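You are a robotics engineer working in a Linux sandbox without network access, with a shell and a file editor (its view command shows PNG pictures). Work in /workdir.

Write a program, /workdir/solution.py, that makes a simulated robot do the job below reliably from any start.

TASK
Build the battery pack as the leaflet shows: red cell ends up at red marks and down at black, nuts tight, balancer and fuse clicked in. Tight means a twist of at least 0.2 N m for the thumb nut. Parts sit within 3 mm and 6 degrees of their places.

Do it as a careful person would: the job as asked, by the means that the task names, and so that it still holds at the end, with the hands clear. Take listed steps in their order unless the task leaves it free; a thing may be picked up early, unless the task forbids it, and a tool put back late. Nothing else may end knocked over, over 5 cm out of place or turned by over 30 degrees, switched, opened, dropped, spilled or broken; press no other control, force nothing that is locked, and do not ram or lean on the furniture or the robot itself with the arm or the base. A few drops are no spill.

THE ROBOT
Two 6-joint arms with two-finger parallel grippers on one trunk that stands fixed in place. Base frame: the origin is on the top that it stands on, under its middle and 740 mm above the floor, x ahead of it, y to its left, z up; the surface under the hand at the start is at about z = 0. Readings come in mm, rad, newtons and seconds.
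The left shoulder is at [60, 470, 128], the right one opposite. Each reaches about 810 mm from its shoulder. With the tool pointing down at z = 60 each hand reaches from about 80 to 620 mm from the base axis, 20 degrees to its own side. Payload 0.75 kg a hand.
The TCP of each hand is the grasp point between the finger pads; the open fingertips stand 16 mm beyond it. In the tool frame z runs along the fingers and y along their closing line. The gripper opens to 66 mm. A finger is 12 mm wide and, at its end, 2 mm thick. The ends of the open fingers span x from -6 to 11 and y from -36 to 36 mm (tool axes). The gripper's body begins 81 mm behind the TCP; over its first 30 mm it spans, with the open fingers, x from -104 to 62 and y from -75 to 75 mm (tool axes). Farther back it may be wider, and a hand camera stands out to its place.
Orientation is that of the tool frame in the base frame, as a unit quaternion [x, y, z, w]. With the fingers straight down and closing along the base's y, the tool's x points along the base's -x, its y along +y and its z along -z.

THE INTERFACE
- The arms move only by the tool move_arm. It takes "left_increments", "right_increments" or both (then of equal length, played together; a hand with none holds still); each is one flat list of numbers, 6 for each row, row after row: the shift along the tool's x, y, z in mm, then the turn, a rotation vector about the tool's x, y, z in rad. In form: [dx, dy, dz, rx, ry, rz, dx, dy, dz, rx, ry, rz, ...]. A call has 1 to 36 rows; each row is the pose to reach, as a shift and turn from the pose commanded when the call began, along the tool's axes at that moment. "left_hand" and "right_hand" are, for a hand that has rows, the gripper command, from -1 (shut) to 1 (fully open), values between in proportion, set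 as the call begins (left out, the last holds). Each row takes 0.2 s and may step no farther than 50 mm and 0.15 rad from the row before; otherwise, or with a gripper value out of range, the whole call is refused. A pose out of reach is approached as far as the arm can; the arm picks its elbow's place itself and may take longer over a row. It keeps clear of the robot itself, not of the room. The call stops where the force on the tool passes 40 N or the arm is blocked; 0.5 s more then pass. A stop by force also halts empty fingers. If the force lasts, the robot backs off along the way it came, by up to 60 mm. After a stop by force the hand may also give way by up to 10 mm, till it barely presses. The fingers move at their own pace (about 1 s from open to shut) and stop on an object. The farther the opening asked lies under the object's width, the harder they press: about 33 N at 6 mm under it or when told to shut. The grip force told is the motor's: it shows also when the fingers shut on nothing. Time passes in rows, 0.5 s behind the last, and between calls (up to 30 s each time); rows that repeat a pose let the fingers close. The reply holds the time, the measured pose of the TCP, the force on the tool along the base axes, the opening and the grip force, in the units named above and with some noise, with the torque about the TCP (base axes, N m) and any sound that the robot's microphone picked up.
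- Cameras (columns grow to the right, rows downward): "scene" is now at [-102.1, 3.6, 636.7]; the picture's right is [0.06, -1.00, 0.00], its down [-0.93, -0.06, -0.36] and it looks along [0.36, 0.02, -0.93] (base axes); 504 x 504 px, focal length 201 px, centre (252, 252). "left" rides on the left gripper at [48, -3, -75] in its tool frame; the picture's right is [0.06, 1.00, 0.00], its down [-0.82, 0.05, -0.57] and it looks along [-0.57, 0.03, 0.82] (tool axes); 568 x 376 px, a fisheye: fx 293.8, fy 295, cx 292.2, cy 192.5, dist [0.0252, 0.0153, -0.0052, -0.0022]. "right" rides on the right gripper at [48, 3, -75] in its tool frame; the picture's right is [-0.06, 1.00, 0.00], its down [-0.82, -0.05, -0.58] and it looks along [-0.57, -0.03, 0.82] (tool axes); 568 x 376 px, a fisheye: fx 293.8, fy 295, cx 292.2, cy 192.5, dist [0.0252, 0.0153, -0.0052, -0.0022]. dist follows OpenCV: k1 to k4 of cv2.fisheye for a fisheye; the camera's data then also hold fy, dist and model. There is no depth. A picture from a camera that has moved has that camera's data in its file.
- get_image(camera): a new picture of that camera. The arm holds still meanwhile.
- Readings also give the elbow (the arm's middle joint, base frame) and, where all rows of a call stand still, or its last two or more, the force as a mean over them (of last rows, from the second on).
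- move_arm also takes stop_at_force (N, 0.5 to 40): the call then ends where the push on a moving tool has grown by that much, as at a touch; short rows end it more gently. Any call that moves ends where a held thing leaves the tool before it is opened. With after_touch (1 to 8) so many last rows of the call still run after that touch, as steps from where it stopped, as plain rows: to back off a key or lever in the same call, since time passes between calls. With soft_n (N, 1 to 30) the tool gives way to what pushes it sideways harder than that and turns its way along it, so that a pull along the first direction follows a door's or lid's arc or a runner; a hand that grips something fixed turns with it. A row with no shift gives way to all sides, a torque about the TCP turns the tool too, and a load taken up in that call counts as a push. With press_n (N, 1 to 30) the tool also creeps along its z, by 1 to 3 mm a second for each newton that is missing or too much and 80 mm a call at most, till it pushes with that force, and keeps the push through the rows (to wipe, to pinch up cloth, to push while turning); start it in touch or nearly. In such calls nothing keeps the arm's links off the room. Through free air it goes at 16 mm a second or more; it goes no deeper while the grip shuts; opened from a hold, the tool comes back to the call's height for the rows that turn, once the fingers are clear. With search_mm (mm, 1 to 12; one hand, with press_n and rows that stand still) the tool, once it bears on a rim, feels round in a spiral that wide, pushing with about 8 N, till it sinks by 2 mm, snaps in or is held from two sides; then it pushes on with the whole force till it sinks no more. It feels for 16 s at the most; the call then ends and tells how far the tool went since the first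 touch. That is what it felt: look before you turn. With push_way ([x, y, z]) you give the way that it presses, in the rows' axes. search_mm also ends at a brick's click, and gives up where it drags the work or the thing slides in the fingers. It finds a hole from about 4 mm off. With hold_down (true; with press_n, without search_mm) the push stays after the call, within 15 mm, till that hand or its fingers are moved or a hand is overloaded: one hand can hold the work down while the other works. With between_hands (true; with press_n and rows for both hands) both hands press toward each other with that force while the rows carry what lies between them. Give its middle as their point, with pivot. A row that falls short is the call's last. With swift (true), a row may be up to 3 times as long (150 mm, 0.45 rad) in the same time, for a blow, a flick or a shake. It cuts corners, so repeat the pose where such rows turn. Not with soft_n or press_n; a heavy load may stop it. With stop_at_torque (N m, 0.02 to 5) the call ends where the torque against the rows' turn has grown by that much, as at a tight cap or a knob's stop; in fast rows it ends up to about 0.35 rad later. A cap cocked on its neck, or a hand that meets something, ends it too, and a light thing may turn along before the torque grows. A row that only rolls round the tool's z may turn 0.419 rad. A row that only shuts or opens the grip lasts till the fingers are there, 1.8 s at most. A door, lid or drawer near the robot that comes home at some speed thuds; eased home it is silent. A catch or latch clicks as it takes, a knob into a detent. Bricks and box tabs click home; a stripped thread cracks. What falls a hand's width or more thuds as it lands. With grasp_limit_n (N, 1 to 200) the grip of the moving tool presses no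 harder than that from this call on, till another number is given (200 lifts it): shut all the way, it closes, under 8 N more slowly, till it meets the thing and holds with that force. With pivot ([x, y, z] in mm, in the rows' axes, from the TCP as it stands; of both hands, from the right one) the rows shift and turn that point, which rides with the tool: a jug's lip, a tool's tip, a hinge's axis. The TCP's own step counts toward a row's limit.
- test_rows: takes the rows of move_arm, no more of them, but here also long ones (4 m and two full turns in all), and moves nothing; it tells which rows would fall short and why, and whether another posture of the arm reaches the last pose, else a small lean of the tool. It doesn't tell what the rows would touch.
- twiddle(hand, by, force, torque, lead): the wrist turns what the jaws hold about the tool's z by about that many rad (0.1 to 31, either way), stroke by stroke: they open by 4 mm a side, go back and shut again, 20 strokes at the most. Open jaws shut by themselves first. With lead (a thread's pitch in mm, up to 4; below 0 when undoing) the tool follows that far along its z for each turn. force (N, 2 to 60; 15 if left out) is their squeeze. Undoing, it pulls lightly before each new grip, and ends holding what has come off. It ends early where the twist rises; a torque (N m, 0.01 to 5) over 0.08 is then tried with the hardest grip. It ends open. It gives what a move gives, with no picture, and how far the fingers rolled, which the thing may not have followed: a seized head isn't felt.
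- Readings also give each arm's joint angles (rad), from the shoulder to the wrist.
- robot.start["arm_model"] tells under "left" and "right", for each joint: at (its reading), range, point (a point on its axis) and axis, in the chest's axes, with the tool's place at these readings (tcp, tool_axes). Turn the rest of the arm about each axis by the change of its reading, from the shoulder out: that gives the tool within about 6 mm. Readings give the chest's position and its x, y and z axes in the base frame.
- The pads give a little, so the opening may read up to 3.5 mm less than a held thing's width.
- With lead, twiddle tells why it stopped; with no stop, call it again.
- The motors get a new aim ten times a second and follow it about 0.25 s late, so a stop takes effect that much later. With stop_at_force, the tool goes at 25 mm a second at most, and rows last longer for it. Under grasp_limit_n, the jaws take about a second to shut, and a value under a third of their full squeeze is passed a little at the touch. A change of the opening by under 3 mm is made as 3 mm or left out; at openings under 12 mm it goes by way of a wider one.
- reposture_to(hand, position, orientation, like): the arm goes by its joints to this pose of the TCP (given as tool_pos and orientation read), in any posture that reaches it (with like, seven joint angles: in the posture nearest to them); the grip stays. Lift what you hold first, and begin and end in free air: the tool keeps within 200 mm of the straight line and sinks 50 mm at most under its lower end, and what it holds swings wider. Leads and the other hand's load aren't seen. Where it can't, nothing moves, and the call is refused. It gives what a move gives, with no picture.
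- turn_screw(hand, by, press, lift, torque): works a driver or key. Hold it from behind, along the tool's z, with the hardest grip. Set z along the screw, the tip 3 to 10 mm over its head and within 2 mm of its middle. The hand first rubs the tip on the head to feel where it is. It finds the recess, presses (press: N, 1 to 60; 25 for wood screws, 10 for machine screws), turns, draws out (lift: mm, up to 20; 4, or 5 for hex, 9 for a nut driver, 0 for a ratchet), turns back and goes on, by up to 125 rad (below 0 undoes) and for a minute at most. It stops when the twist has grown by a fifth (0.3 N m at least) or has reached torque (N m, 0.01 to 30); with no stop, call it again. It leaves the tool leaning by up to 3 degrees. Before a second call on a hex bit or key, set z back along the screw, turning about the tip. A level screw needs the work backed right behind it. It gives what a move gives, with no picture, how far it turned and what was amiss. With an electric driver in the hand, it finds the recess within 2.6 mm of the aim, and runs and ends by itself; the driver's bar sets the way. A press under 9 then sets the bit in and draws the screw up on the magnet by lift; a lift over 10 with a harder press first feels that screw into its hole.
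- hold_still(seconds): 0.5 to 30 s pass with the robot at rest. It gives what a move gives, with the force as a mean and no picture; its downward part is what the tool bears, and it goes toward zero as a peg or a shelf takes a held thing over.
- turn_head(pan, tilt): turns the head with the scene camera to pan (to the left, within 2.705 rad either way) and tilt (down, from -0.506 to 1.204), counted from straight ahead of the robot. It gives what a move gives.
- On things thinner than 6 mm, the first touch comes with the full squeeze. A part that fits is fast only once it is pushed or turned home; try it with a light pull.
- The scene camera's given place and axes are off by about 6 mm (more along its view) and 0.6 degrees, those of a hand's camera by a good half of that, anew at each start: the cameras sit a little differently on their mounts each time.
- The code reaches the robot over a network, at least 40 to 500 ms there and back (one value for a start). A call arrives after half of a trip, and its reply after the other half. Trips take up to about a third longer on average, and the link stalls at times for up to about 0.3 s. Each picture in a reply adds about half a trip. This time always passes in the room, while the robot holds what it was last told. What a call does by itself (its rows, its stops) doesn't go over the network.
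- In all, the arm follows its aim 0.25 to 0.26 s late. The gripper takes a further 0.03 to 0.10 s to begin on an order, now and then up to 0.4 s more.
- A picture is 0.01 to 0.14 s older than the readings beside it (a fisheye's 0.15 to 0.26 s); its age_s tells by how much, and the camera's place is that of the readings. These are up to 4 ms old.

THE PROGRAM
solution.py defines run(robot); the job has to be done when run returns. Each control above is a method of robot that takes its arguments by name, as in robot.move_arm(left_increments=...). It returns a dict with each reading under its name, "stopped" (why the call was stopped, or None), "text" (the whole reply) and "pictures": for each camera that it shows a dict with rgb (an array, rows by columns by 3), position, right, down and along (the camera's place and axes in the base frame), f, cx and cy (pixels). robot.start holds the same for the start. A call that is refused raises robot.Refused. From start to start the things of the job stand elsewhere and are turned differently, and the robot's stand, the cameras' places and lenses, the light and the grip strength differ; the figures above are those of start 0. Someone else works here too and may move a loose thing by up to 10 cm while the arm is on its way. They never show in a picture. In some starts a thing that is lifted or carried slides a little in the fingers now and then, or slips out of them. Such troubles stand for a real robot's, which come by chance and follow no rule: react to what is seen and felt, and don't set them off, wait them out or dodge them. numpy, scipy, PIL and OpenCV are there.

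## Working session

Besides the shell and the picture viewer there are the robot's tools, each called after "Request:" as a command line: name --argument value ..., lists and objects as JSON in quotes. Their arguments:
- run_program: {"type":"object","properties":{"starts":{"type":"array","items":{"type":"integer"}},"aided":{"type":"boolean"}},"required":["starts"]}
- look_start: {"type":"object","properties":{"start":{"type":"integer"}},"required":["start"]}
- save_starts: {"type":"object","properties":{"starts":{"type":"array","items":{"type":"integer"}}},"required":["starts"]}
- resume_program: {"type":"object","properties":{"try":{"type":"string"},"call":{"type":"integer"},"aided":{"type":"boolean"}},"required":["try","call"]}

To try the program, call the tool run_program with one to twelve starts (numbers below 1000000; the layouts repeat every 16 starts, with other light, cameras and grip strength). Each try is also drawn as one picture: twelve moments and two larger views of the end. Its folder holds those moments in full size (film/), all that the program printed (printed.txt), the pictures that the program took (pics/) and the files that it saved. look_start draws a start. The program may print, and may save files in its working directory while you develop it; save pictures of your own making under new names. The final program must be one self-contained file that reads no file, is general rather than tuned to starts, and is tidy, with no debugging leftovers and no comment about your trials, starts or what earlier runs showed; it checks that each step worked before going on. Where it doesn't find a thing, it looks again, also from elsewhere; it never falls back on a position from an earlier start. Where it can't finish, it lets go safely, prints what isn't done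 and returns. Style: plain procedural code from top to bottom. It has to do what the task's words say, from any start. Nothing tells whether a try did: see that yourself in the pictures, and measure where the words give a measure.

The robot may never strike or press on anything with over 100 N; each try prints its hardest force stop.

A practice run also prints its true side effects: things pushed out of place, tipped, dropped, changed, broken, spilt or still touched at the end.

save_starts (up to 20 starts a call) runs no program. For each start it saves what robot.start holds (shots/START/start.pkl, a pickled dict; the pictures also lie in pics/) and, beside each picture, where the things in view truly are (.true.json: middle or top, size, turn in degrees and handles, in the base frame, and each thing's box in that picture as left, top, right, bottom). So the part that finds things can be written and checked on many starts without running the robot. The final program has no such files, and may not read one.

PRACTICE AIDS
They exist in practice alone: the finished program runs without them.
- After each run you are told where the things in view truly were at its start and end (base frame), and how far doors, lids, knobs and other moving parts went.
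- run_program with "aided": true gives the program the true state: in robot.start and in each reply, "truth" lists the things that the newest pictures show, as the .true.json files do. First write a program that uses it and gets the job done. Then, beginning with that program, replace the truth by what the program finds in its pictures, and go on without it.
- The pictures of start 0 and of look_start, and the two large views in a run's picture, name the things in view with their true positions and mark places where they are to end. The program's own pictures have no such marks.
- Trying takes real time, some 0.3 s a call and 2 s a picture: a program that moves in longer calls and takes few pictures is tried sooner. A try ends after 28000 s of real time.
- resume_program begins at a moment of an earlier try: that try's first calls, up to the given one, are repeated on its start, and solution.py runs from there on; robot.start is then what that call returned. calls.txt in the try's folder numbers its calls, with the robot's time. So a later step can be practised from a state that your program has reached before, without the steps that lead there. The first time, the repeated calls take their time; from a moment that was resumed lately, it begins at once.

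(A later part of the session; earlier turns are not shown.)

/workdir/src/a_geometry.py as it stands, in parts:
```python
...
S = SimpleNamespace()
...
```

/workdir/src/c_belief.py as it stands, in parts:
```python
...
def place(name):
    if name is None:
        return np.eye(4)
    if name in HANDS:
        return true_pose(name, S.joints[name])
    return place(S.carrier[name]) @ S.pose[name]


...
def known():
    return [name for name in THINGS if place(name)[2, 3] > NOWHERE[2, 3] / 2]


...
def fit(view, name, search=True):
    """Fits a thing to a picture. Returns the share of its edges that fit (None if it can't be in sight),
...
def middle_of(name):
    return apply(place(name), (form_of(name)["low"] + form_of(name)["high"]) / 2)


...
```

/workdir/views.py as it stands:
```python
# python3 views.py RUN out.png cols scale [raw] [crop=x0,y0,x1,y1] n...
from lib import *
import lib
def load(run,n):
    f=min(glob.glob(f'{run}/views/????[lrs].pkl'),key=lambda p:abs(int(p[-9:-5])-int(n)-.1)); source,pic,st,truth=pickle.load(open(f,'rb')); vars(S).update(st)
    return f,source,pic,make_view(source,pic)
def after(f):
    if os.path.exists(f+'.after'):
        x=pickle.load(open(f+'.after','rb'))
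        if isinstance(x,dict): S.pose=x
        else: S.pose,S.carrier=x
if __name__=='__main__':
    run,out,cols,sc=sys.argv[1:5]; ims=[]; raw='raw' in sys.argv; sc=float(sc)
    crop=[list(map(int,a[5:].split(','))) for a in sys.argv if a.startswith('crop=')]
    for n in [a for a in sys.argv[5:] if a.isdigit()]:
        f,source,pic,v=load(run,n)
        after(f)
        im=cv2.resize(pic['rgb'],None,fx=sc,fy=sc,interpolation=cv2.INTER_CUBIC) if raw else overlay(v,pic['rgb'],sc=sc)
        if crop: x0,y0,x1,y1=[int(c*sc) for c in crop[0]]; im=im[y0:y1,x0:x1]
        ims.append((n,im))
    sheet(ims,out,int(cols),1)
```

```bash
cd /workdir; cat src/e_plan.py src/f_job.py
```

```text
# ---------------------------------------------------------------- choosing hands and grips

PAD = np.array([2.2, 0, 11])
CLEAR_HEIGHT, LONGEST_STRETCH = 130, 596
LEANS = (0, 12, -12, 24, -24, 36, -36, 48, -48)


def pinch(width, height, yaw=90 * DEG, side=np.eye(4), offset=0.0, leans=LEANS, price=0.0):
    """A place to pinch a part: how wide it is there, and the pose of the pads' middle on it."""
    return SimpleNamespace(width=width, leans=leans, price=price,
                           pads=flat(0, 0, height) @ side @ downward((0, 0, 0), yaw) @ pose((offset, 0, 0)))


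PINCHES = {
    "cell": [pinch(21, 55), pinch(21, 15, side=OVER)],
    "frame": [pinch(32.3, 6.8)],
    "bar": [pinch(32.2, 6.8)],
    "link": [pinch(16, 7.5)],
    "nut": [pinch(25.8, 7.5, offset=PAD[0], leans=(0,))],
    "balancer": [pinch(14, 31), pinch(44, 31, yaw=0)],
    "fuse": [pinch(12, 23), pinch(29, 23, yaw=0)],
}


def other(hand):
    return HANDS[1 - HANDS.index(hand)]


def alike_turns(name):
    """The turns about its own z that leave a part looking the same."""
    count = 24 if kind_of(name) in ("cell", "nut") else 2
    return [flat(0, 0, 0, 2 * np.pi * i / count) for i in range(count)]


def grips_of(name):
    """All ways to hold a part, the plainest first."""
    grips = []
    for p in PINCHES[kind_of(name)]:
        for lean in np.array(p.leans) * DEG:
            shallower = max(0, 5.3 * (np.cos(lean) - 1) + 5 * abs(np.sin(lean)))
            grips.append(SimpleNamespace(width=p.width, price=p.price + abs(lean) / (12 * DEG),
                                         hand=p.pads @ pose((0, 0, -shallower), (0, lean, 0)) @ pose(-PAD)))
    return sorted(grips, key=lambda grip: grip.price)


def clearance(T, gap, but):
    """The room between a hand at this pose and the table and all things but one."""
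    boxes = hand_boxes(gap)
    corners = apply(T, corners_of(boxes))
    room = corners[:, 2].min()
    for name in known():
        form, at = form_of(name), place(name)
        if name != but and room_between(form["boxes"], apply(inverse(at), T[None, :3, 3])) < 200:
            margin = 25 * (name == "leaflet")
            room = min(room, room_between(boxes, apply(inverse(T) @ at, form["edges"][::4, :3])) - margin,
                       room_between(form["boxes"], apply(inverse(at), corners)) - margin)
    return room


def span(name, T):
    """The lowest and the highest z of a thing at a pose."""
    z = apply(T, corners_of(form_of(name)["boxes"]))[:, 2]
    return z.min(), z.max()


def overhead(T, name, part=None):
    """A pose of the hand raised till it, and a part that rides with it, clear all that stands on the table."""
    lowest = apply(T, corners_of(hand_boxes(30)))[:, 2].min()
    if name:
        lowest = min(lowest, span(name, T @ S.pose[name] if part is None else part)[0])
    return shifted(T, max(0, CLEAR_HEIGHT - lowest) * UP)


def strain(hand, T):
    """How awkward a pose is for the arm; infinite if it is out of reach."""
    if stretch(hand, T) > LONGEST_STRETCH:
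        return np.inf
    joints = posture(hand, T)
    if (joints < S.arm[hand].limits[0] + 0.1).any() or (joints > S.arm[hand].limits[1] - 0.1).any():
        return np.inf
    return (max(0, stretch(hand, T) - 560) / 15 + 0.5 * abs(joints[3]) + 10 * max(0, 0.35 - abs(joints[4]))
            + 0.15 * joints[5] ** 2)


def best_turn(hand, name, part, hold, gap, turn_price=0.0):
    """Of the alike turns of a part at a pose, the one that suits a hand which holds it so, and its price."""
    options = []
    for turn in alike_turns(name):
        T = part @ turn @ hold
        if T[2, 2] < 0.1 and stretch(hand, overhead(T, name, part)) < LONGEST_STRETCH:
            turned = np.linalg.norm(turn_of(inverse(place(name)) @ part @ turn))
            options.append((strain(hand, T) + turn_price * turned, part @ turn))
    best = (np.inf, None)
    for price, turned in sorted(options, key=lambda option: option[0]):
        if price < best[0] and clearance(turned @ hold, gap, name) > 0.3:
            price += 0.3 * max(0, 5 - clearance(shifted(turned @ hold, 5 * UP), gap, name))
            best = min(best, (price, turned), key=lambda option: option[0])
    return best


def meeting(giver, name, held, grip):
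    """Where a hand that holds a part so (its pose on the part) can offer it to the other for a grip:
    the price, and the poses of both hands."""
    taker, best = other(giver), (np.inf, None, None)
    across = unit((S.arm[taker].points[0] - S.arm[giver].points[0]))
    giving, taking = hand_boxes(grip.width), hand_boxes(grip.width + 16)
    for turn in alike_turns(name)[::max(1, len(alike_turns(name)) // 4)]:
        G = inverse(held) @ turn @ grip.hand
        if min(room_between(giving, apply(G, corners_of(taking))), room_between(taking, apply(inverse(G), corners_of(giving)))) < 3:
            continue
        level = pose(turn=Rotation.align_vectors([across], [unit(UP - G[:3, 2])])[0].as_rotvec())
        for roll in np.arange(12) * np.pi / 6:
            T = pose(turn=roll * across) @ level
            T = shifted(T, (210, 0, 240) - apply(T, G[:3, 3] / 2))
            price = strain(giver, T) + strain(taker, T @ G) + 3 * (T[2, 2] + (T @ G)[2, 2])
            best = min(best, (price, T, T @ G), key=lambda option: option[0])
    return best


def plan(name, seat):
    """The hand and grip that take a part up, and those that put it in its seat (the same, if that can be)."""
    picks, places, best = [], [], (np.inf, None, None)
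    for grip in grips_of(name):
        if grip.price > best[0]:
            break
        for hand in HANDS:
            pick_price, part = best_turn(hand, name, place(name), grip.hand, grip.width + 16)
            place_price = best_turn(hand, name, place("base") @ seat, grip.hand, grip.width + 6)[0]
            way = SimpleNamespace(hand=hand, grip=grip, part=part)
            picks.append((grip.price + pick_price, way))
            places.append((grip.price + place_price, way))
            best = min(best, (grip.price + pick_price + place_price, way, way), key=lambda option: option[0])
    if best[1]:
        return best[1:]
    pairs = [(a + b, first, second) for a, first in picks for b, second in places if a + b < np.inf and first.hand != second.hand]
    for _, first, second in sorted(pairs, key=lambda option: option[0]):
        if meeting(first.hand, name, first.grip.hand, second.grip)[0] < np.inf:
            return first, second
    price, first = min(picks, key=lambda option: option[0])
    return first if price < np.inf else None, None


# ---------------------------------------------------------------- looking and getting about

def travel(hand, goal, **options):
    """Goes up, across and down to a pose."""
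    load = load_of(hand)
    rise, above = (overhead(T, load) for T in (place(hand), goal))
    end = joints_for(hand, above, posture(hand, above))
    path = line(hand, S.joints[hand], rise)
    path += path[-1:] + swing(hand, path[-1], end)
    path += path[-1:] + line(hand, end, goal)
    play(hand, path, **options)


def park(hand):
    """Takes a hand out of the middle."""
    side = np.sign(S.arm[hand].points[0, 1])
    if side * place(hand)[1, 3] < 300:
        travel(hand, downward((230, side * 380, 200), 0))


def view_from_above(hand, point, height, yaw):
    T = downward((0, 0, 0), yaw, -17 * DEG)
    travel(hand, shifted(T, point + height * UP - apply(T, S.pose[hand + " camera"][:3, 3])), **opening(hand, 66))
    return take_view(hand)


def settle_in_fingers(name, side, turn):
    """A held thing may have slid between the pads, or turned about them."""
    A = np.eye(6)
    A[:3, 3:] = np.cross(np.eye(3), S.pose[name][:3, 3] - PAD).T
    loosen(name, A @ np.diag(np.array([side, 0.1 * side, side, 0.15 * turn * DEG, turn * DEG, 0.15 * turn * DEG]) ** 2) @ A.T)


def survey():
    for hand in HANDS:
        calibrate(hand, S.robot.start["pictures"][hand])
    view = make_view("scene", S.robot.start["pictures"]["scene"])
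    for cell, hole in zip(CELLS, TRAY_HOLES):
        put(cell, flat(*hole, 5), "cell tray", doubt(1, 0.3, 1, 1))
    for name in ("bar", "parts tray", "base", "cell tray", "frame"):
        find(view, name, [flat(0, 0, 0, yaw * DEG) for yaw in range(-45, 46, 9)], grid(flat(130, 0, 0), 180, 420, 12), least=0.5)
    find(view, "leaflet", [flat(0, 0, 0, yaw * DEG) @ pose(turn=(0, -60 * DEG, 0)) for yaw in range(-18, 19, 6)],
         grid(flat(380, 0, 0), 100, 260, 15), least=0.5)
    T = place("parts tray")
    for name, at in HOLDERS.items():
        put(name, flat(*at, 10), "parts tray", doubt(3, 0.5, 1, 1))
    view = view_from_above("right", T[:3, 3], 330, yaw_of(T))
    for name in ("parts tray", "base", "bar", "balancer", "fuse"):
        see(view, name)
    T = place("parts tray")
    spots, yaws = grid(T @ pose((0, 0, 8)), 66, 102, 6), [flat(0, 0, 0, yaw_of(T) + a * DEG) for a in (0, -30, 30)]
    for name in LINKS + NUTS:
        find(view, name, yaws, spots, "parts tray")
    T = place("cell tray")
    view = view_from_above("left", T[:3, 3], 300, yaw_of(T))
    for name in ("cell tray", "base", "frame"):
        see(view, name)
    for cell, hole in zip(CELLS, TRAY_HOLES):
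        ways, scores = (flat(*hole, 5), flat(*hole, 75) @ OVER), []
        for T in ways:
            put(cell, T, "cell tray", 0)
            points, colours = patch(view, cell, known())
            scores.append(likeness(view, apply(relative(view["camera"], cell), points)[None], colours)[0])
        put(cell, ways[np.argmax(scores)], "cell tray", doubt(1, 0.3, 1, 1))
    for cell in CELLS:
        see(view, cell)


# ---------------------------------------------------------------- taking, handing over and placing

def look_at(hand, name):
    view = take_view(hand)
    if S.carrier[name] in THINGS:
        see(view, S.carrier[name])
    return see(view, name)


def shut_on(hand, name, grip):
    """Shuts the fingers; they draw the thing to their middle. Tells whether it is between them."""
    set_grip(hand, 0)
    if not grip.width - 4.5 < S.gap[hand] < grip.width + 2:
        return False
    T = relative(hand, name)
    nearest = min((inverse(turn @ grip.hand) for turn in alike_turns(name)), key=lambda M: np.linalg.norm(apart(M, T)[3:]))
    step = apart(pose(PAD), T @ inverse(nearest) @ pose(PAD)) * (1, 0, 1, 0, 1, 0)
    put(name, moved(pose(PAD), step) @ pose(-PAD) @ nearest, hand, doubt(0.4, 0.4, 0.4, 0.4))
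    settle_in_fingers(name, 1, 2)
    return True


def take_up(name, way):
    hand, grip = way.hand, way.grip
    hold = inverse(place(name)) @ way.part @ grip.hand
    depth = span(name, place(name))[1] - apply(way.part @ grip.hand, TIP)[2] + 6
    park(other(hand))
    travel(hand, shifted(place(name) @ hold, (depth + 40) * UP), **opening(hand, grip.width + 16))
    if not look_at(hand, name):
        return False
    go(hand, shifted(place(name) @ hold, depth * UP), pace=15)
    look_at(hand, name)
    go(hand, shifted(place(name) @ hold, depth * UP))
    go(hand, place(name) @ hold, pace=6)
    print("grip miss", six(apart(place(hand), place(name) @ hold)))
    if not shut_on(hand, name, grip):
        return False
    go(hand, shifted(place(hand), 25 * UP), pace=8)
    return S.gap[hand] > grip.width - 5


def hand_over(name, first, second):
    giver, taker = first.hand, second.hand
    _, offer, take = meeting(giver, name, inverse(S.pose[name]), second.grip)
    hold = inverse(offer @ S.pose[name]) @ take
    travel(giver, offer)
    settle_in_fingers(name, 2, 4)
    see(take_view(giver), name)
    travel(taker, place(name) @ hold @ pose((0, 0, -70)), **opening(taker, 60))
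    for back in (30, 0):
        if not see(take_view(taker), name, least=0.4):
            return False
        go(taker, place(name) @ hold @ pose((0, 0, -back)), pace=10)
    see(take_view(taker), name)
    print("take miss", six(apart(place(taker), place(name) @ hold)))
    go(taker, place(name) @ hold)
    if not shut_on(taker, name, second.grip):
        return False
    set_grip(giver, 50)
    go(giver, place(giver) @ pose((0, 0, -70)), pace=15)
    park(giver)
    return True


def aim(hand, name, seat, lift):
    """The hand's pose that has the held part so far over its seat."""
    return shifted(place("base") @ seat, lift * UP) @ inverse(S.pose[name])


def offsets(name, seat, T):
    """Where the lower corners of a part at a pose are, from where they belong."""
    corners = corners_of(form_of(name)["boxes"][:1])
    corners = corners[apply(seat, corners)[:, 2] < apply(seat, corners)[:, 2].mean()]
    return apply(inverse(place("base")) @ T, corners) - apply(seat, corners)


def line_up(hand, name, seat, lift, within):
    """Sets the joints so that the shoulder alone can lower the part to a height over its seat; the others
    then stay where friction holds them. Returns the joint angles for that height."""
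    wanted = joints_for(hand, aim(hand, name, seat, lift), S.joints[hand])
    shoulder = np.eye(6)[1]
    raised = wanted + shoulder * 6 / forward(hand, wanted)[1][2, 1]
    for attempt in range(12):
        play(hand, [raised])
        lowered = np.where(shoulder, wanted, S.joints[hand])
        miss = np.linalg.norm(offsets(name, seat, true_pose(hand, lowered) @ S.pose[name])[:, :2], axis=1).max()
        print("line up", miss.round(2), (lowered - wanted) * 1000)
        if miss < within * (1 + 0.1 * attempt):
            break
    return lowered


def height_over(name, seat):
    return offsets(name, seat, place(name))[:, 2].mean()


def lower(hand, name, seat, entry, within, depth):
    """Lines a part up and lowers it, stage by stage, to a height over its seat or till it stays behind."""
    lowered = line_up(hand, name, seat, entry - 1, within)
    play(hand, list(np.linspace(S.joints[hand], lowered, 4)[1:]), touching=True)
    goal = entry - 1
    print("entered", offsets(name, seat, place(name)).mean(0) - (0, 0, entry), S.reply[hand + "_contact_force"])
    while goal > depth and height_over(name, seat) < goal + 6:
        goal = max(goal - 10, depth)
        go(hand, aim(hand, name, seat, goal), pace=4, touching=True)


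def look_at_work(hand, name, side=0.3, turn=0.5):
    settle_in_fingers(name, side, turn)
    view = take_view(hand)
    return see(view, "base"), see(view, name)


ENTRY = {"cell": (17, 1.2), "frame": (46, 0.7), "link": (7, 0.6), "bar": (15, 0.7), "nut": (5, 0.6),
         "balancer": (12, 0.6), "fuse": (12, 0.6)}


def bring_over(hand, name, seat, grip):
    seat = inverse(place("base")) @ best_turn(hand, name, place("base") @ seat, inverse(S.pose[name]), grip.width + 6,
                                              turn_price=len(alike_turns(name)) == 2)[1]
    entry = ENTRY[kind_of(name)][0]
    travel(hand, aim(hand, name, seat, entry + 30))
    look_at_work(hand, name, 2, 4)
    go(hand, aim(hand, name, seat, entry + 6), pace=10)
    look_at_work(hand, name)
    return seat


def let_go(hand, name, seat, grip):
    set_grip(hand, grip.width + 8)
    put(name, seat, "base", doubt(1, 1.5, 1.5, 1.5))
    go(hand, shifted(place(hand), 45 * UP), pace=12)
    look_at(hand, name)
    print("seated", six(apart(seat, S.pose[name])))


STEPS = ([("cell", flat(ROW, y, 15)) for y in HOLES[::2]] + [("cell", flat(ROW, y, 85) @ OVER) for y in HOLES[1::2]]
         + [("frame", flat(ROW, 0, 68))] + [("link", flat(ROW, y, 85)) for y in PEGS] + [("bar", flat(ROW, 0, 99))]
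         + [("nut", flat(ROW, y, 109)) for y in STUDS]
         + [("balancer", flat(SOCKET_ROW, 55, 10)), ("fuse", flat(SOCKET_ROW, -55, 10))])


def next_part(kind, seat):
    """Of the loose parts of a kind, the nearest one that stands the right way up, if any does."""
    loose = [name for name in THINGS if kind_of(name) == kind and S.carrier[name] != "base"]
    return min(loose, key=lambda name: np.linalg.norm(middle_of(name) - middle_of("base")) - 1000 * place(name)[2, 2] * seat[2, 2])
```

```bash
cd /workdir; cat cal4.py; cat lib.py; cat mv.py; cat brief.sh; cat t6.py; ls runs shots
```

```text
# joint fit of model faces over many views; things stand at their true heights
from views import *
Z={'frame':{'base':72,None:0},'link':{'base':85,'parts tray':8},'bar':{'base':99,None:0},'nut':{'parts tray':8,'base':106},'cell':{'base':15,'cell tray':5},'balancer':{},'fuse':{}}
def faces(kind,e):
    """for each edge point: list of (key, direction)"""
    out=[]; sol=FORMS[kind]['solids']
    for p in e:
        got=None
        for i,s in enumerate(sol):
            tag=(kind,tuple(s['colour']),tuple(np.round(s['high']-s['low'],1)))
            if 'rod' in s:
                x,y,r,z0,z1=s['rod']; d=p[:2]-(x,y)
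                if abs(np.hypot(*d)-r)<1e-3 and z0-1e-3<=p[2]<=z1+1e-3:
                    got=[(tag+('r',r),np.r_[d/r,0]),(tag+('x',x),np.eye(3)[0])]+[(tag+('z',z),UP) for z in (z0,z1) if abs(p[2]-z)<1e-3]
            else:
                if (p[:3]>s['low']-1e-3).all() and (p[:3]<s['high']+1e-3).all():
                    g=[]
                    for a in range(3):
                        for sg,v in((-1,s['low'][a]),(1,s['high'][a])):
                            if abs(p[a]-v)<1e-3: g.append((tag+('ly',round((s['high']-s['low'])[1]/2,2)),np.eye(3)[1]*sg) if a==1 else (tag+('xyz'[a],round(v,2)),np.eye(3)[a]))
                    if len(g)>=2: got=g
                    for x,y,r in s['holes']:
                        d=p[:2]-(x,y)
                        if abs(np.hypot(*d)-r)<1e-3: got=[(tag+('hr',r),np.r_[d/r,0]),(tag+('hz',round(p[2],2)),UP)]
            if got: break
        out.append(got or [])
    return out
def collect(runs,every=1):
  data=[]
  for run in runs:
    for f in sorted(glob.glob(run+'/views/*[lr].pkl'))[2::every]:
        f,source,pic,v=load(run,int(os.path.basename(f)[:4])); after(f); cam=v['camera']
        if any(S.carrier[c] in HANDS for c in THINGS) : continue
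        for root in ('base','parts tray','cell tray'):
            if np.linalg.norm(middle_of(root)-place(cam)[:3,3])>270: continue
            fam=family(root); loosen(root,doubt(1,2,.3,.3))
            for c in fam[1:]:
                T=S.pose[c]; z=Z[kind_of(c)].get(root,T[2,3]); up=T[2,2]>0
                put(c,flat(T[0,3],T[1,3],z+(0 if up else 70),yaw_of(T) if up else 0)@(np.eye(4) if up else OVER),root,doubt(.7,.01,.1,1))
            if not see(v,root,search=False,least=.5): continue
            for c in fam[1:]: see(v,c,search=False,least=.4)
            item=[]
            for c in fam:
                e,st=visible_edges(v,place(cam),form_of(c),place(c),scenery())
                if len(e)<15: continue
                px,nr,sl=edge_pixels(v,relative(cam,c),e); o,w=nearest_edges(v,px,nr,st,3); H=np.einsum('ni,nij->nj',nr,sl)
                item.append((c,o,w,H,H@lever_own(root,c),faces(kind_of(c),e)))
            data.append(item)
  return data
def lever_own(root,c):
    T=relative(root,c); R=T[:3,:3].T; arm=T[:3,3]@T[:3,:3]
    return np.block([[R,np.cross(R.T,arm).T],[np.zeros((3,3)),R]])
def solve(data,fixed,kinds=None):
    keys={}
    for item in data:
        for c,o,w,H,G,F in item:
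            for g in F:
                for k,d in g: keys.setdefault(k,len(keys))
    n=len(keys); P=np.array([1e4 if fixed(k) else .5 for k in keys]); blocks=[]
    for item in data:
        m=sum(len(i[1]) for i in item); A=np.zeros((m,n),np.float32); B=np.zeros((m,6+3*len(item)),np.float32); j=0
        for t,(c,o,w,H,G,F) in enumerate(item):
            for i,g in enumerate(F):
                for k,d in g: A[j+i,keys[k]]+=H[i,:3]@d
            B[j:j+len(o),:6]=G
            if t: B[j:j+len(o),6+3*t:9+3*t]=H[:,[0,1,5]]
            j+=len(o)
        if m: blocks.append([A,B,np.hstack([i[1] for i in item]),np.hstack([i[2] for i in item]),np.zeros(B.shape[1]),np.diag(np.r_[[.1,.1,.1,1e3,1e3,1e3],np.tile([2,2,3e3],len(item))])])
    x=np.zeros(n)
    for it in range(8):
        N=np.diag(P); r=np.zeros(n); keep=[]
        for A,B,b,w0,y,Q in blocks:
            w=w0/(1+((b-A@x-B@y)/(1.5 if it<3 else .7))**2)**2; Bi=inverse((B.T*w)@B+Q); AB=(A.T*w)@B
            N+=(A.T*w)@A-AB@Bi@AB.T; r+=(A.T*w)@b-AB@Bi@((B.T*w)@b); keep.append((w,Bi))
        x=np.linalg.solve(N,r)
        for bl,(w,Bi) in zip(blocks,keep): bl[4]=Bi@((bl[1].T*w)@(bl[2]-bl[0]@x))
    cnt=sum((bl[0]!=0).sum(0) for bl in blocks); inl=sum((bl[0]!=0).T@((abs(bl[2]-bl[0]@x-bl[1]@bl[4])<1)&(bl[3]>.4)).astype(float) for bl in blocks); sd=np.sqrt(np.diag(inverse(N)))
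    by={}
    for k,i in keys.items():
        if cnt[i]>60 and sd[i]<.4: by.setdefault(k[:3],[]).append(f"{k[3]} {k[4]:g}>{k[4]+x[i]:.2f}({inl[i]/cnt[i]:.1f})")
    for k,v in sorted(by.items()):
        if not kinds or k[0] in kinds: print(k[0],*map(float,k[2]),'|',' '.join(sorted(v)))
if __name__=='__main__':
    data=collect(sys.argv[1:],2); pickle.dump(data,open('cal4.pkl','wb')); print(len(data))
    solve(data,lambda k:(k[0],k[3],k[4]) in {('cell','z',70.1),('cell','z',68.5),('link','z',14),('frame','z',10),('bar','z',10),('nut','z',14),('parts tray','z',8),('cell tray','z',24)} or (k[3]=='x' and (k[0]!='base' and k[4]==0 or k[4]==ROW)))
import glob,pickle,sys,time,json,os
for _p in sorted(glob.glob('/workdir/src/[a-y]_*.py')): exec(compile(open(_p).read(),_p,'exec'))
from show import grid as sheet
np.set_printoptions(precision=2,suppress=True,linewidth=200)
def overlay(view,rgb,names=None,sc=2):
    im=cv2.resize(np.uint8(rgb),None,fx=sc,fy=sc,interpolation=cv2.INTER_CUBIC); cam=view['camera']
    for n in names or known():
        e,st=visible_edges(view,place(cam),form_of(n),place(n),scenery())
        if not len(e): continue
        px,nr,_=edge_pixels(view,relative(cam,n),e); o,w=nearest_edges(view,px,nr,st,2)
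        for u,ok in zip(px,(w>.4)&(abs(o)<1)): cv2.circle(im,(int((u[0]+.5)*sc*16-8),int((u[1]+.5)*sc*16-8)),9,(0,255,0) if ok else (255,0,255),-1,cv2.LINE_AA,4)
    return im
# mv.py out cols scale [raw] [crop=] RUN_start:n ...
from views import *
out,cols,sc=sys.argv[1:4]; sc=float(sc); ims=[]; crop=[list(map(int,a[5:].split(','))) for a in sys.argv if a.startswith('crop=')]
for a in sys.argv[4:]:
    if ':' not in a: continue
    r,ns=a.split(':')
    for n in ns.split(','):
        f,source,pic,v=load('runs/'+r.replace('_','_start'),n)
        if 'before' not in sys.argv: after(f)
        im=cv2.resize(pic['rgb'],None,fx=sc,fy=sc,interpolation=cv2.INTER_CUBIC) if 'raw' in sys.argv else overlay(v,pic['rgb'],sc=sc)
        if crop: x0,y0,x1,y1=[int(c*sc) for c in crop[0]]; im=im[y0:y1,x0:x1]
        ims.append((f'{r}:{n}',im))
sheet(ims,'v/'+out+'.png',int(cols),1)
#!/bin/bash
# brief.sh RUN [from-step]
for d in runs/$1_start*; do echo "## $d"; grep -E '^(line up|entered|grip miss|take miss|offsets|seated|---|FAILED|[A-Za-z]*Error|Refused|real|!)|stopped in|NOT SEEN' $d/printed.txt | sed -E 's/line up ([0-9.]+) .*/L\1/; s/.*(stopped in row [0-9]+)[^:]*: ([^;]{0,40}).*/STOP(\2)/; s/ +<([0-9]+)> (.*) NOT SEEN.*/NS<\1 \2>/; s/\[ +/[/g; s/ +/ /g' | awk '/^---/{print ""} {printf "%s | ", $0}' | awk -v a=${2:-0} '$2>=a' | cut -c1-${3:-600}; echo; done
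from views import *
for k in(0,1,4,8):
    f,source,pic,view=load(f'runs/008_start{k}',2)
    for name, at in HOLDERS.items(): put(name, flat(*at, 10), "parts tray", doubt(3, 0.5, 1, 1))
    for name in ("parts tray", "base", "balancer", "fuse"): print(name[:5],see(view, name),round(fit(view,name,False)[0],2),S.pose[name][:3,3],end=' ')
    T = place("parts tray"); print()
    spots, yaws = grid(T @ pose((0, 0, 8)), 66, 102, 6), [flat(0, 0, 0, yaw_of(T) + a * DEG) for a in (0, -30, 30)]
    for name in LINKS + NUTS:
        r=find(view, name, yaws, spots, "parts tray"); print('  ',name,r,r and round(fit(view,name,False)[0],2),S.pose[name][:3,3],round(yaw_of(S.pose[name])/DEG),end=' ')
    print()
runs:
002_start1
003_start0
004_start0
004_start5
005_start3
006_start0
006_start3
007_start0
007_start3
007_start5
007_start8
008_start0
008_start1
008_start4
008_start8
009_start0
009_start4
010_start0
010_start1
010_start4
010_start8
011_start0
011_start1
011_start4
011_start8
012_start0
013_start0
014_start0
015_start0
016_start0
016_start1
016_start4
016_start8
017_start0
017_start1
017_start4
017_start8

shots:
0
1
10
11
12
13
14
15
2
3
4
5
6
7
8
9
```

```bash
cd /workdir; cat views.py; export OMP_NUM_THREADS=1; python3 t6.py; cat shots/1/pics/*scene*.true.json | head -c 5000
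```

```text
# python3 views.py RUN out.png cols scale [raw] [crop=x0,y0,x1,y1] n...
from lib import *
import lib
def load(run,n):
    f=min(glob.glob(f'{run}/views/????[lrs].pkl'),key=lambda p:abs(int(p[-9:-5])-int(n)-.1)); source,pic,st,truth=pickle.load(open(f,'rb')); vars(S).update(st)
    return f,source,pic,make_view(source,pic)
def after(f):
    if os.path.exists(f+'.after'):
        x=pickle.load(open(f+'.after','rb'))
        if isinstance(x,dict): S.pose=x
        else: S.pose,S.carrier=x
if __name__=='__main__':
    run,out,cols,sc=sys.argv[1:5]; ims=[]; raw='raw' in sys.argv; sc=float(sc)
    crop=[list(map(int,a[5:].split(','))) for a in sys.argv if a.startswith('crop=')]
    for n in [a for a in sys.argv[5:] if a.isdigit()]:
        f,source,pic,v=load(run,n)
        after(f)
        im=cv2.resize(pic['rgb'],None,fx=sc,fy=sc,interpolation=cv2.INTER_CUBIC) if raw else overlay(v,pic['rgb'],sc=sc)
        if crop: x0,y0,x1,y1=[int(c*sc) for c in crop[0]]; im=im[y0:y1,x0:x1]
        ims.append((n,im))
    sheet(ims,out,int(cols),1)
{"time_s": 0.0, "things": [{"name": "pack base", "centre": [225.0, 102.0, 58.0], "size": [260.0, 110.0, 116.0], "yaw": -113.0, "tilt": 0, "foot_top_z": [0.0, 116.0], "box": [172, 182, 268, 259]}, {"name": "round cell", "centre": [292.0, 347.0, 40.0], "size": [21.0, 21.0, 70.0], "yaw": -103.0, "tilt": 0, "foot_top_z": [5.0, 75.0], "box": [128, 185, 143, 202]}, {"name": "round cell", "centre": [250.0, 411.0, 40.0], "size": [21.0, 21.0, 70.0], "yaw": -53.0, "tilt": 180, "foot_top_z": [5.0, 75.0], "box": [101, 197, 119, 214]}, {"name": "round cell", "centre": [226.0, 309.0, 40.0], "size": [21.0, 21.0, 70.0], "yaw": -3.0, "tilt": 0, "foot_top_z": [5.0, 75.0], "box": [136, 206, 152, 222]}, {"name": "round cell", "centre": [281.0, 297.0, 40.0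], "size": [21.0, 21.0, 70.0], "yaw": 47.0, "tilt": 180, "foot_top_z": [5.0, 75.0], "box": [145, 189, 160, 206]}, {"name": "round cell", "centre": [238.0, 360.0, 40.0], "size": [21.0, 21.0, 70.0], "yaw": 97.0, "tilt": 0, "foot_top_z": [5.0, 75.0], "box": [119, 202, 135, 218]}, {"name": "round cell", "centre": [304.0, 398.0, 40.0], "size": [21.0, 21.0, 70.0], "yaw": 147.0, "tilt": 0, "foot_top_z": [5.0, 75.0], "box": [111, 181, 127, 198]}, {"name": "cell frame", "centre": [89.0, 233.0, 12.0], "size": [240.0, 32.0, 24.0], "yaw": -91.0, "tilt": 0, "foot_top_z": [0.0, 24.0], "box": [122, 258, 212, 276]}, {"name": "clamp bar", "centre": [0.0, -180.0, 5.0], "size": [240.0, 32.0, 10.0], "yaw": -72.0, "tilt": 0, "foot_top_z": [0.0, 10.0], "box": [275, 289, 367, 326]}, {"name": "cell link", "centre": [148.0, -163.0, 15.0], "size": [44.0, 16.0, 14.0], "yaw": -75.0, "tilt": 0, "foot_top_z": [8.0, 22.0], "box": [304, 248, 321, 257]}, {"name": "cell link", "centre": [170.0, -231.0, 15.0], "size": [44.0, 16.0, 14.0], "yaw": -71.0, "tilt": 0, "foot_top_z": [8.0, 22.0], "box": [328, 241, 345, 251]}, {"name": "cell link", "centre": [193.0, -299.0, 15.0], "size": [44.0, 16.0, 14.0], "yaw": -67.0, "tilt": 0, "foot_top_z": [8.0, 22.0], "box": [352, 235, 368, 245]}, {"name": "thumb nut", "centre": [270.0, -246.0, 15.0], "size": [26.0, 26.0, 14.0], "yaw": -72.0, "tilt": 0, "foot_top_z": [8.0, 22.0], "box": [335, 210, 344, 219]}, {"name": "thumb nut", "centre": [251.0, -299.0, 15.0], "size": [26.0, 26.0, 14.0], "yaw": -72.0, "tilt": 0, "foot_top_z": [8.0, 22.0], "box": [354, 216, 364, 226]}, {"name": "balancer module", "centre": [223.0, -135.0, 30.0], "size": [44.0, 14.0, 39.0], "yaw": -72.0, "tilt": 0, "foot_top_z": [10.0, 49.0], "box": [295, 218, 312, 230]}, {"name": "fuse", "centre": [243.0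, -195.0, 26.0], "size": [29.0, 12.0, 31.0], "yaw": -72.0, "tilt": 0, "foot_top_z": [10.0, 41.0], "box": [318, 215, 330, 224]}]}Traceback (most recent call last):
  File "/workdir/t6.py", line 3, in <module>
    f,source,pic,view=load(f'runs/008_start{k}',2)
                      ~~~~^^^^^^^^^^^^^^^^^^^^^^^^
  File "/workdir/views.py", line 6, in load
    return f,source,pic,make_view(source,pic)
                        ~~~~~~~~~^^^^^^^^^^^^
  File "/workdir/src/c_belief.py", line 135, in make_view
    drift(hand)
    ~~~~~^^^^^^
  File "/workdir/src/c_belief.py", line 96, in drift
    size = min(0.0003 + 0.012 * np.linalg.norm(S.joints[hand] - S.judged[hand]), 0.025)
                                               ~~~~~~~~~~~~~~~^~~~~~~~~~~~~~~~
ValueError: operands could not be broadcast together with shapes (6,) (4,4) 
```

View /workdir/start0/pics/000_scene.png

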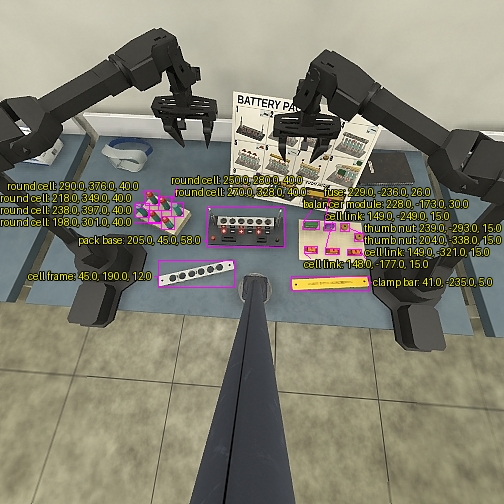

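```bash
cd /workdir; ls -t v | head -80 | tr '\n' ' '; ls v | grep -i -E 'leaf|lf'; cat lf2.py; ./brief.sh 017 6 400
```

```text
a.png o.txt o2.txt c.png b.png d.png s0.png all.png from lib import *
for k,bl,br,t,left in((0,(178,368),(519,435),(191,63),1),(10,(66,446),(409,462),(460,178),0),(2,(166,390),(519,394),(144,79),1),(5,(129,435),(442,450),None,0)):
    pic=pickle.load(open(f'shots/{k}/start.pkl','rb'))['pictures']['scene']; C=camera_pose(pic)
    ray=lambda p:C[:3,:3]@to_rays(pic,[(np.array(p)+.5)/3-.5+(170,70)])[0]
    a,b=[C[:3,3]-ray(p)*C[2,3]/ray(p)[2] for p in(bl,br)]; u=unit(b-a); print(k,a,b,np.linalg.norm(b-a))
    if t:
        o=a if left else b; r=ray(t); P=C[:3,3]+r*((o-C[:3,3])@u)/(r@u); d=P-o; print('  top',d,np.linalg.norm(d),np.degrees(np.arctan2(np.hypot(*d[:2]),d[2])))
## runs/017_start0
NS<2 balancer: 0.53> | NS<2 fuse: 0.48> | 
--- 6 frame left 32.3 0.0 left 0.0 | grip miss [0.8 0.9 -0.8 -0.2 -0.1 -0.1] | L1.51 | L1.94 | L2.21 | L1.07 | L1.46 | L0.29 | entered [-0.3 0. -2.8] [-1.5, 2.2, 1.9] | offsets [0. -0.5 3.1] 3.4 [2.3, -4.2, 9.9] | seated [0.1 -0.5 3.1 0. 0.3 -0.1] | 
--- 7 link 2 right 16 2.0 right 2.0 | grip miss [-1. -2. -0.1 -0.3 0. 0.3] | L1.87 | L1.66 | L0.47 | entered [0.1 1.6 4.3] [0.8, -0.1, 3.3] | offsets [-0.7 0.4 3.2] 3.6 [-0.2, 3.6, 4.3] | seated [0.3 -0.6 -2.9 -1. 0.5 0.6] | 
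--- 8 link 3 right 16 0.0 right 0.0 | grip miss [0.7 0.6 -0.2 -0.1 -0. 0. ] | NS<215 link 3: 0.52> | NS<217 link 3: 0.39> | L0.93 | L1.23 | L0.52 | entered [-0.7 -0.7 -1.6] [-0.5, -4.0, 0.5] | NS<223 link 3: 0.33> | offsets [0.1 -0.3 -1. ] -1.0 [0.7, 4.8, 3.3] | seated [0.3 -0.3 -2.4 -0.7 -0.2 0.1] | 
--- 9 link 1 right 16 0.0 right 0.0 | grip miss [-0. -1.1 0.6 -0. -0.1 0.1] | NS<238 link 1: 0.53> | L1.64 | L1.23 | L0.47 | entered [0.4 -0.1 -2.9] [-5.5, -11.4, -2.9] | NS<244 link 1: 0.42> | offsets [-0.3 0.1 -1.3] -1.2 [-1.5, -2.9, 1.5] | seated [0.1 -0.8 -2.4 -0.8 -0.3 0.8] | 
--- 10 bar right 32.2 1.0 right 1.0 | grip miss [-0.4 -1.2 -0.9 -0.2 -0.1 -0. ] | L1.35 | L1.1 | L1.82 | L1.34 | L1.71 | L1.69 | L2.21 | L0.91 | entered [0.5 -0.2 3. ] [-2.6, -4.4, 8.5] | offsets [0.9 1.7 17.8] 22.7 [0.3, -2.1, 16.8] | L0.91 | L0.77 | entered [0.6 0.5 5.4] [-1.5, -4.4, 2.0] | offsets [0.6 0.6 20.4] 22.1 [-1.5, -4.4, 2.0] | L0.61 | entered [-0. 1.3 2.2] [-3.4, -9.9, 0.3] | offsets 

## runs/017_start1
--- 6 frame left 32.3 0.0 left 0.0 | grip miss [-0.2 0.7 -0.1 -0.2 -0.1 -0.7] | L1.42 | L1.06 | L0.69 | entered [0.3 -0.1 -0.7] [-0.8, 1.6, 1.6] | offsets [0.5 -0.4 3.1] 3.4 [1.9, -4.5, 10.4] | seated [0.6 -0.4 2.6 0.1 0.2 -0.1] | 
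--- 7 link 2 left 16 2.0 left 2.0 | grip miss [-2.1 0.3 -2.2 0.2 -0.1 -0.3] | L0.86 | L1.68 | L0.36 | entered [1. 0.4 1.2] [-5.9, 4.3, -0.5] | offsets [1.7 -0.5 -0.9] -0.8 [0.1, -2.7, 4.7] | seated [1.2 0.7 -2.1 0.8 -0.1 0.3] | 
--- 8 link 3 right 16 1.0 right 1.0 | grip miss [-0.1 1.3 0.9 0.3 -0. 0.3] | NS<219 link 3: 0.51> | NS<221 link 3: 0.41> | L0.83 | L1.25 | L0.99 | L2.1 | L1.7 | L1.18 | L1.18 | L1.22 | L0.84 | entered [-0.8 0.2 0.3] [0.4, 3.8, 2.8] | NS<233 link 3: 0.51> | offsets [0.5 0.6 -0.6] -0.5 [-2.3, -9.8, -0.9] | NS<236 link 3: 0.46> | seated [0. 0. 0. 0. 0. -0.] | 
--- 9 link 1 right 16 0.0 right 0.0 | grip miss [-0.4 0.1 0.7 0.2 -0. -0.1] | NS<246 link 1: 0.46> | NS<248 link 1: 0.50> | L0.11 | entered [1. -2.1 -0.5] [-4.5, -14.4, -3.3] | NS<252 link 1: 0.41> | offsets [0.8 0.3 -0.9] -0.9 [-0.3, -1.0, 2.9] | seated [0.8 0.4 -2.6 -0.1 0. 0.1] | 
--- 10 bar right 32.2 1.0 right 1.0 | grip miss [1. 0.4 -0.1 -0.1 0.1 0.2] | L2.52 | L0.95 | L1.11 | L1.21 | L1.28 | L1.53 | L2.0 | L1.17 | entered [0.7 0.2 3.8] [0.2, -1.2, 0.9] | offsets [1. -0.3 -0.2] 0.5 [-0.4, -3.3, 1.9] | seated [0.2 -0.5 -1.2 -0.2 0.7 0.1] | real 1252 calls 282 | 

## runs/017_start4
--- 6 frame left 32.3 0.0 left 0.0 | grip miss [2. 0. 0.2 -0.1 -0.2 -0.2] | L0.91 | L0.98 | L1.99 | L1.65 | L1.62 | L0.75 | entered [0.4 -0.2 -0.3] [-0.8, 1.1, 1.9] | offsets [0.6 -0.6 3.1] 3.1 [0.6, -6.7, 9.3] | seated [0.7 -0.6 2.8 -0.2 0.2 -0.2] | 
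--- 7 link 3 right 16 1.0 right 1.0 | grip miss [1.1 -1.2 -0.8 -0.1 -0.2 -0.4] | NS<187 link 3: 0.54> | NS<189 link 3: 0.55> | L1.07 | L0.15 | entered [-0.5 0.2 0.6] [0.7, 1.9, 3.4] | NS<194 link 3: 0.51> | offsets [-0.7 0.3 2.9] 3.2 [1.1, 1.8, 4.0] | seated [0.1 -0.6 -2.8 -0.3 0.4 0.4] | 
--- 8 link 2 right 16 0.0 right 0.0 | grip miss [-0.3 1.2 0.6 -0. -0. -0.2] | NS<207 link 2: 0.49> | NS<209 link 2: 0.38> | L1.26 | L1.16 | L1.04 | L0.42 | entered [-0.3 -1. 0.5] [0.8, -0.2, 2.6] | NS<216 link 2: 0.52> | offsets [-0.3 0. 0.2] 0.4 [1.5, 1.1, 3.7] | NS<219 link 2: 0.44> | seated [0. 0. 0. 0. 0. 0.] | 
--- 9 link 1 right 16 0.0 right 0.0 | grip miss [-0.1 0.1 0.4 0. -0. -0.2] | NS<229 link 1: 0.53> | NS<231 link 1: 0.49> | L0.52 | entered [-0.4 -0.5 -1.5] [0.4, -1.7, 2.8] | NS<235 link 1: 0.45> | offsets [-0.4 0.3 -2.3] -2.2 [0.1, -0.1, 5.0] | seated [0. 0.2 -1.6 -1.5 -0.4 -0. ] | 
--- 10 bar right 32.2 0.0 right 0.0 | grip miss [0.1 -0.4 1.3 0.2 0.2 -0.2] | STOP(the held thing left the tool) | FAILED ('bar slipped out', 'bar') | 
--- 10 bar right 32.2 0.0 right 0.0 | grip miss [-0.4 -0.2 -0.1 -0.1 -0.1 0.4] | L0.75 | L1.36 | L2.2 | L0.81 | entered [0.4 -0.4 -0.7] [-2.0, -6.2, -0.9] | offsets [0.7 1.1 -0.4] 0.4 [0.9, 1.4, 4.0] | seated [0.5 0. -2.5 0.1 0.2 -0.1] | real 1077 calls 271 | 

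## runs/017_start8
NS<2 fuse: 0.48> | 
--- 6 frame left 32.3 0.0 left 0.0 | grip miss [0.8 0.1 -0.7 0.4 -0.1 0.6] | L1.54 | L1.02 | L0.85 | L1.09 | L1.04 | L2.0 | L1.7 | L1.46 | L1.91 | L2.16 | L2.26 | L0.97 | entered [-0.1 -1.5 1.4] [0.0, 0.0, 2.2] | offsets [0.4 -0.4 3.7] 3.9 [-0.1, 1.8, 4.9] | seated [0.3 -0.5 3.2 0. -0.1 -0.2] | 
--- 7 link 2 right 16 0.0 right 0.0 | grip miss [-1.5 0. 0.6 0. 0.2 0.5] | NS<192 link 2: 0.51> | L1.19 | L1.76 | L1.17 | L1.94 | L1.21 | L1.22 | L1.76 | L1.48 | L1.1 | L1.5 | L0.61 | entered [0.6 -0.2 -0. ] [0.3, 2.4, 3.0] | NS<206 link 2: 0.40> | offsets [-0. 1.4 0.6] 0.8 [1.2, 0.8, 2.8] | NS<209 link 2: 0.50> | seated [0. 0. 0. 0. 0. 0.] | 
--- 8 link 3 right 16 0.0 right 0.0 | grip miss [0.1 -0.7 0.4 -0.1 0.3 0.2] | NS<219 link 3: 0.36> | NS<221 link 3: 0.44> | L0.85 | L1.23 | L1.0 | L1.29 | L0.8 | entered [0.8 -0.4 1.1] [-4.7, -8.7, -0.4] | NS<229 link 3: 0.45> | offsets [-0.4 0.7 -0.7] -0.6 [1.6, 1.7, 3.6] | seated [-0.1 -0.9 -2.8 -0.9 -0.6 0.2] | 
--- 9 link 1 right 16 0.0 right 0.0 | grip miss [-0.3 0.1 -0.3 -0.2 -0.2 -0.1] | NS<242 base: 0.21> | NS<242 link 1: 0.38> | NS<244 link 1: 0.44> | L1.0 | L1.0 | L0.97 | L0.89 | L1.2 | L0.49 | entered [0.1 -1.3 -2.1] [-1.1, -1.9, 1.9] | NS<253 link 1: 0.37> | offsets [0.8 -0.2 -1.9] -1.9 [0.2, 0.3, 3.5] | seated [1.1 -0.7 -2.7 -1. -0.3 0.7] | 
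--- 10 bar right 32.2 0.0 right 0.0 | grip miss [0.3 0.7 0.7 0.1 0.2 -0.3] | L0.58 | entered [-0.3 -1. 1. ] [-3.4, -8.0, -3.0] | offsets [-0. 0.2 1.1] 1.4 [-0.5, -0.2, 2.5] | seated [-0.1 -0.6 -2. -0. -0.4 0.2] | real 1194 calls 276 | 
```

```bash
cd /workdir; export OMP_NUM_THREADS=1; python3 - <<'E'
import cv2,numpy as np
a=cv2.imread('start0/pics/000_scene.png')[85:210,225:385]; a=cv2.resize(a,None,fx=6,fy=6,interpolation=cv2.INTER_CUBIC); cv2.imwrite('v/a.png',a)
E
ls runs/017_start1 runs/017_start1/film; tail -30 runs/017_start1/printed.txt | cut -c1-260
```

```text
runs/017_start1:
calls.pkl
calls.txt
film
film.png
mark_-1.pkl
mark_0.pkl
mark_1.pkl
mark_10.pkl
mark_2.pkl
mark_3.pkl
mark_4.pkl
mark_5.pkl
mark_6.pkl
mark_7.pkl
mark_8.pkl
mark_9.pkl
pics
printed.txt
solution.py
views

runs/017_start1/film:
00_0s.png
01_42s.png
02_69s.png
03_91s.png
04_121s.png
05_153s.png
06_197s.png
07_255s.png
08_325s.png
09_405s.png
10_507s.png
11_599s.png
line up 0.95 [-0.6  0.  -1.1  0.1  3.3 -3.9]
   [270] move r r2  t=579.7 p=[241.4, 95.3, 137.3] F=[-1.2, -1.4, 1.1] gap=31.7  
line up 1.11 [-0.3  0.  -1.6 -1.5  4.1 -3.5]
   [271] move r r2  t=581.0 p=[240.4, 95.8, 134.2] F=[1.3, 4.9, 2.1] gap=31.7  
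line up 1.21 [-1.2  0.   6.9  7.  -4.2 -3.7]
   [272] move r r2  t=582.5 p=[242.1, 96.6, 136.1] F=[-0.1, -1.1, -1.1] gap=31.7  
line up 1.28 [-0.9  0.   0.3 -1.  -4.9 -1.3]
   [273] move r r2  t=583.9 p=[242.5, 96.4, 134.9] F=[3.0, 9.6, 2.7] gap=31.7  
line up 1.53 [-2.   0.  -4.6  0.1 -0.2 -2.5]
   [274] move r r2  t=585.2 p=[239.9, 94.7, 133.2] F=[7.5, 20.1, 0.2] gap=31.7  
line up 2.0 [ 2.9  0.  10.8 -4.6 -1.4  0.9]
   [275] move r r2  t=586.7 p=[241.2, 95.0, 137.7] F=[-0.4, 0.3, -6.1] gap=31.7  
line up 1.17 [-1.5  0.   9.6  2.8 -4.1  0.7]
   [276] move r r4  t=588.5 p=[241.8, 95.8, 135.3] F=[0.2, -1.2, 0.9] gap=31.7  
entered [0.7 0.2 3.8] [0.2, -1.2, 0.9]
   [277] move r r5  t=590.4 p=[241.6, 95.3, 123.6] F=[-1.3, -5.6, -0.2] gap=31.7  
   [278] move r r4  t=592.2 p=[241.9, 95.1, 116.6] F=[-0.4, -3.3, 1.9] gap=31.7  
   <279> right offsets [-0.1 -0.9  0.9 -1.1  0.8  1. ]
   <279> base: 0.94  step [ 0.2  0.   0.3  0.  -0.1  0. ] (0.4s)
   <279> bar: 0.98  step [ 0.   0.2  0.   0.3  0.  -0. ] (0.4s)
offsets [ 1.  -0.3 -0.2] 0.5 [-0.4, -3.3, 1.9]
   [280] move r r2 {'right_hand': 0.21818181818181825} t=595.7 p=[241.7, 95.0, 117.6] F=[-3.5, -10.0, -3.1] gap=39.8  
   [281] move r r5  t=597.7 p=[241.0, 95.3, 167.7] F=[-3.8, -11.3, -2.7] gap=39.8  
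   <282> right offsets [-0.2 -0.9  0.9 -1.   0.8  1. ]
   <282> base: 0.83  step [-0.4 -0.3  1.2  0.   0.1  0. ] (0.6s)
   <282> bar: 0.96  step [ 0.3 -0.4 -1.4 -0.2  0.7  0.1] (0.5s)
seated [ 0.2 -0.5 -1.2 -0.2  0.7  0.1]
== mark 10 call 282 t=597.7 real=1252
                                                                                                                                                                                                                                                                    
real 1252 calls 282
```

View /workdir/v/a.png

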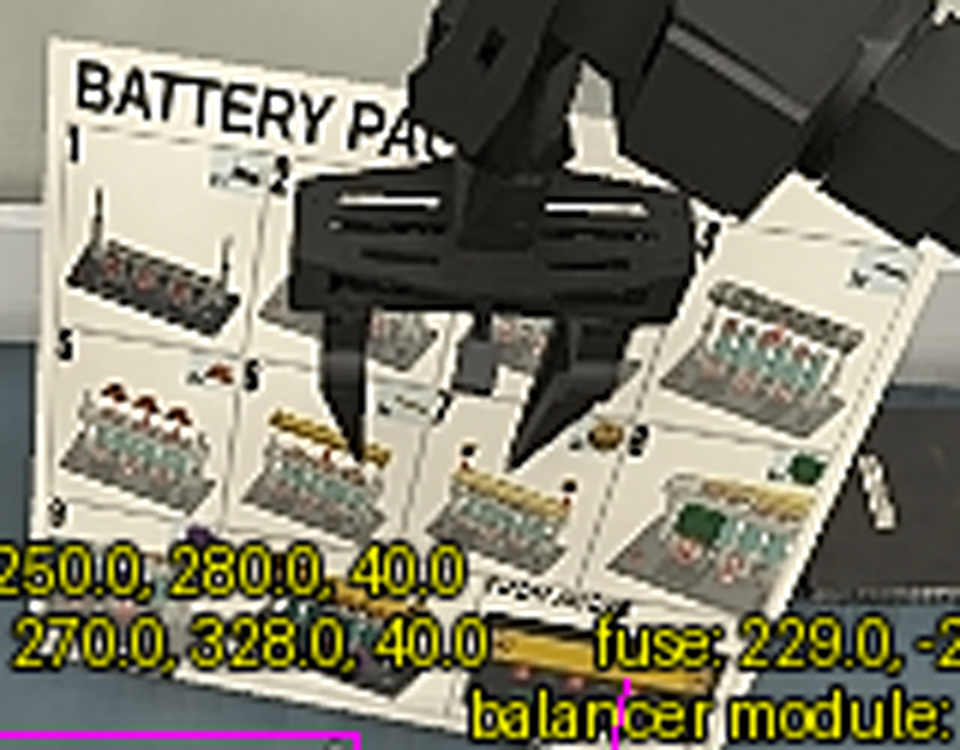

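```bash
cd /workdir; export OMP_NUM_THREADS=1; cat > t7.py <<'E'
from views import *
for run,ns in (('runs/017_start1',(2,4,30,100,180,200,240,282)),('runs/017_start8',(2,30,100,180,200,240,276))):
  for n in ns:
    f,source,pic,v=load(run,n); after(f); t=time.time()
    out=[]
    for c in known():
        if np.linalg.norm(middle_of(c)-place(v['camera'])[:3,3])<400 and c!='leaflet':
            P=dict(S.pose); s=fit(v,c,False)[0]; S.pose=P
            if s is not None: out.append(f'{c}:{s:.2f}')
    print(f[-9:],' '.join(out),round(time.time()-t,1))
E
python3 t7.py
```

```text
0002r.pkl parts tray:0.99 balancer:0.85 fuse:1.00 link 1:0.86 link 2:0.62 link 3:0.67 nut 1:0.96 nut 2:0.92 0.4
0004l.pkl base:0.95 cell tray:0.99 frame:1.00 cell 1:0.89 cell 2:0.98 cell 3:0.87 cell 4:0.82 cell 5:0.97 cell 6:0.92 0.7
0030l.pkl base:0.86 cell tray:0.92 cell 2:0.70 cell 4:0.66 cell 5:0.67 cell 6:0.79 0.5
0102l.pkl base:0.92 frame:0.97 balancer:0.86 cell 1:0.75 cell 2:0.73 cell 4:0.68 cell 5:0.79 0.8
0184l.pkl base:0.94 parts tray:0.72 frame:0.86 balancer:0.92 cell 2:0.57 cell 3:0.62 cell 4:0.95 cell 5:0.88 cell 6:0.67 link 2:0.93 1.5
0199l.pkl base:0.91 frame:0.91 balancer:0.95 cell 1:0.73 cell 2:0.61 cell 3:0.75 cell 6:0.64 link 2:0.82 1.3
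0240r.pkl parts tray:1.00 link 1:0.90 nut 1:0.64 nut 2:0.56 0.2
0282r.pkl base:0.98 cell tray:0.82 bar:0.97 0.9
0002r.pkl base:0.88 parts tray:0.85 balancer:0.89 fuse:1.00 link 1:0.69 link 2:0.61 link 3:0.54 nut 1:0.83 nut 2:0.93 0.6
0031l.pkl base:0.72 cell tray:0.91 frame:0.99 cell 1:0.91 cell 2:0.80 cell 4:0.53 cell 5:0.83 cell 6:0.82 0.6
0101l.pkl base:0.85 cell tray:1.00 cell 1:0.89 cell 2:0.93 cell 3:0.69 cell 4:0.88 cell 5:0.93 1.0
0179l.pkl base:0.97 parts tray:0.78 frame:0.90 balancer:0.98 fuse:0.90 cell 2:0.58 cell 3:0.50 cell 4:0.59 cell 5:0.56 cell 6:0.55 link 2:0.94 link 3:0.99 1.6
0206r.pkl base:0.90 cell tray:0.68 frame:0.86 cell 4:0.48 cell 5:0.80 link 2:0.67 0.8
0242r.pkl base:0.14 frame:0.06 bar:0.24 cell 4:0.30 cell 6:0.16 link 1:0.68 link 2:0.29 link 3:0.22 1.4
0276r.pkl base:0.97 cell tray:0.75 bar:0.94 1.0
```

```bash
cd /workdir; export OMP_NUM_THREADS=1; python3 mv.py a 2 1.5 017_1:100,184,282 017_8:179
```

```text
(no output)
```

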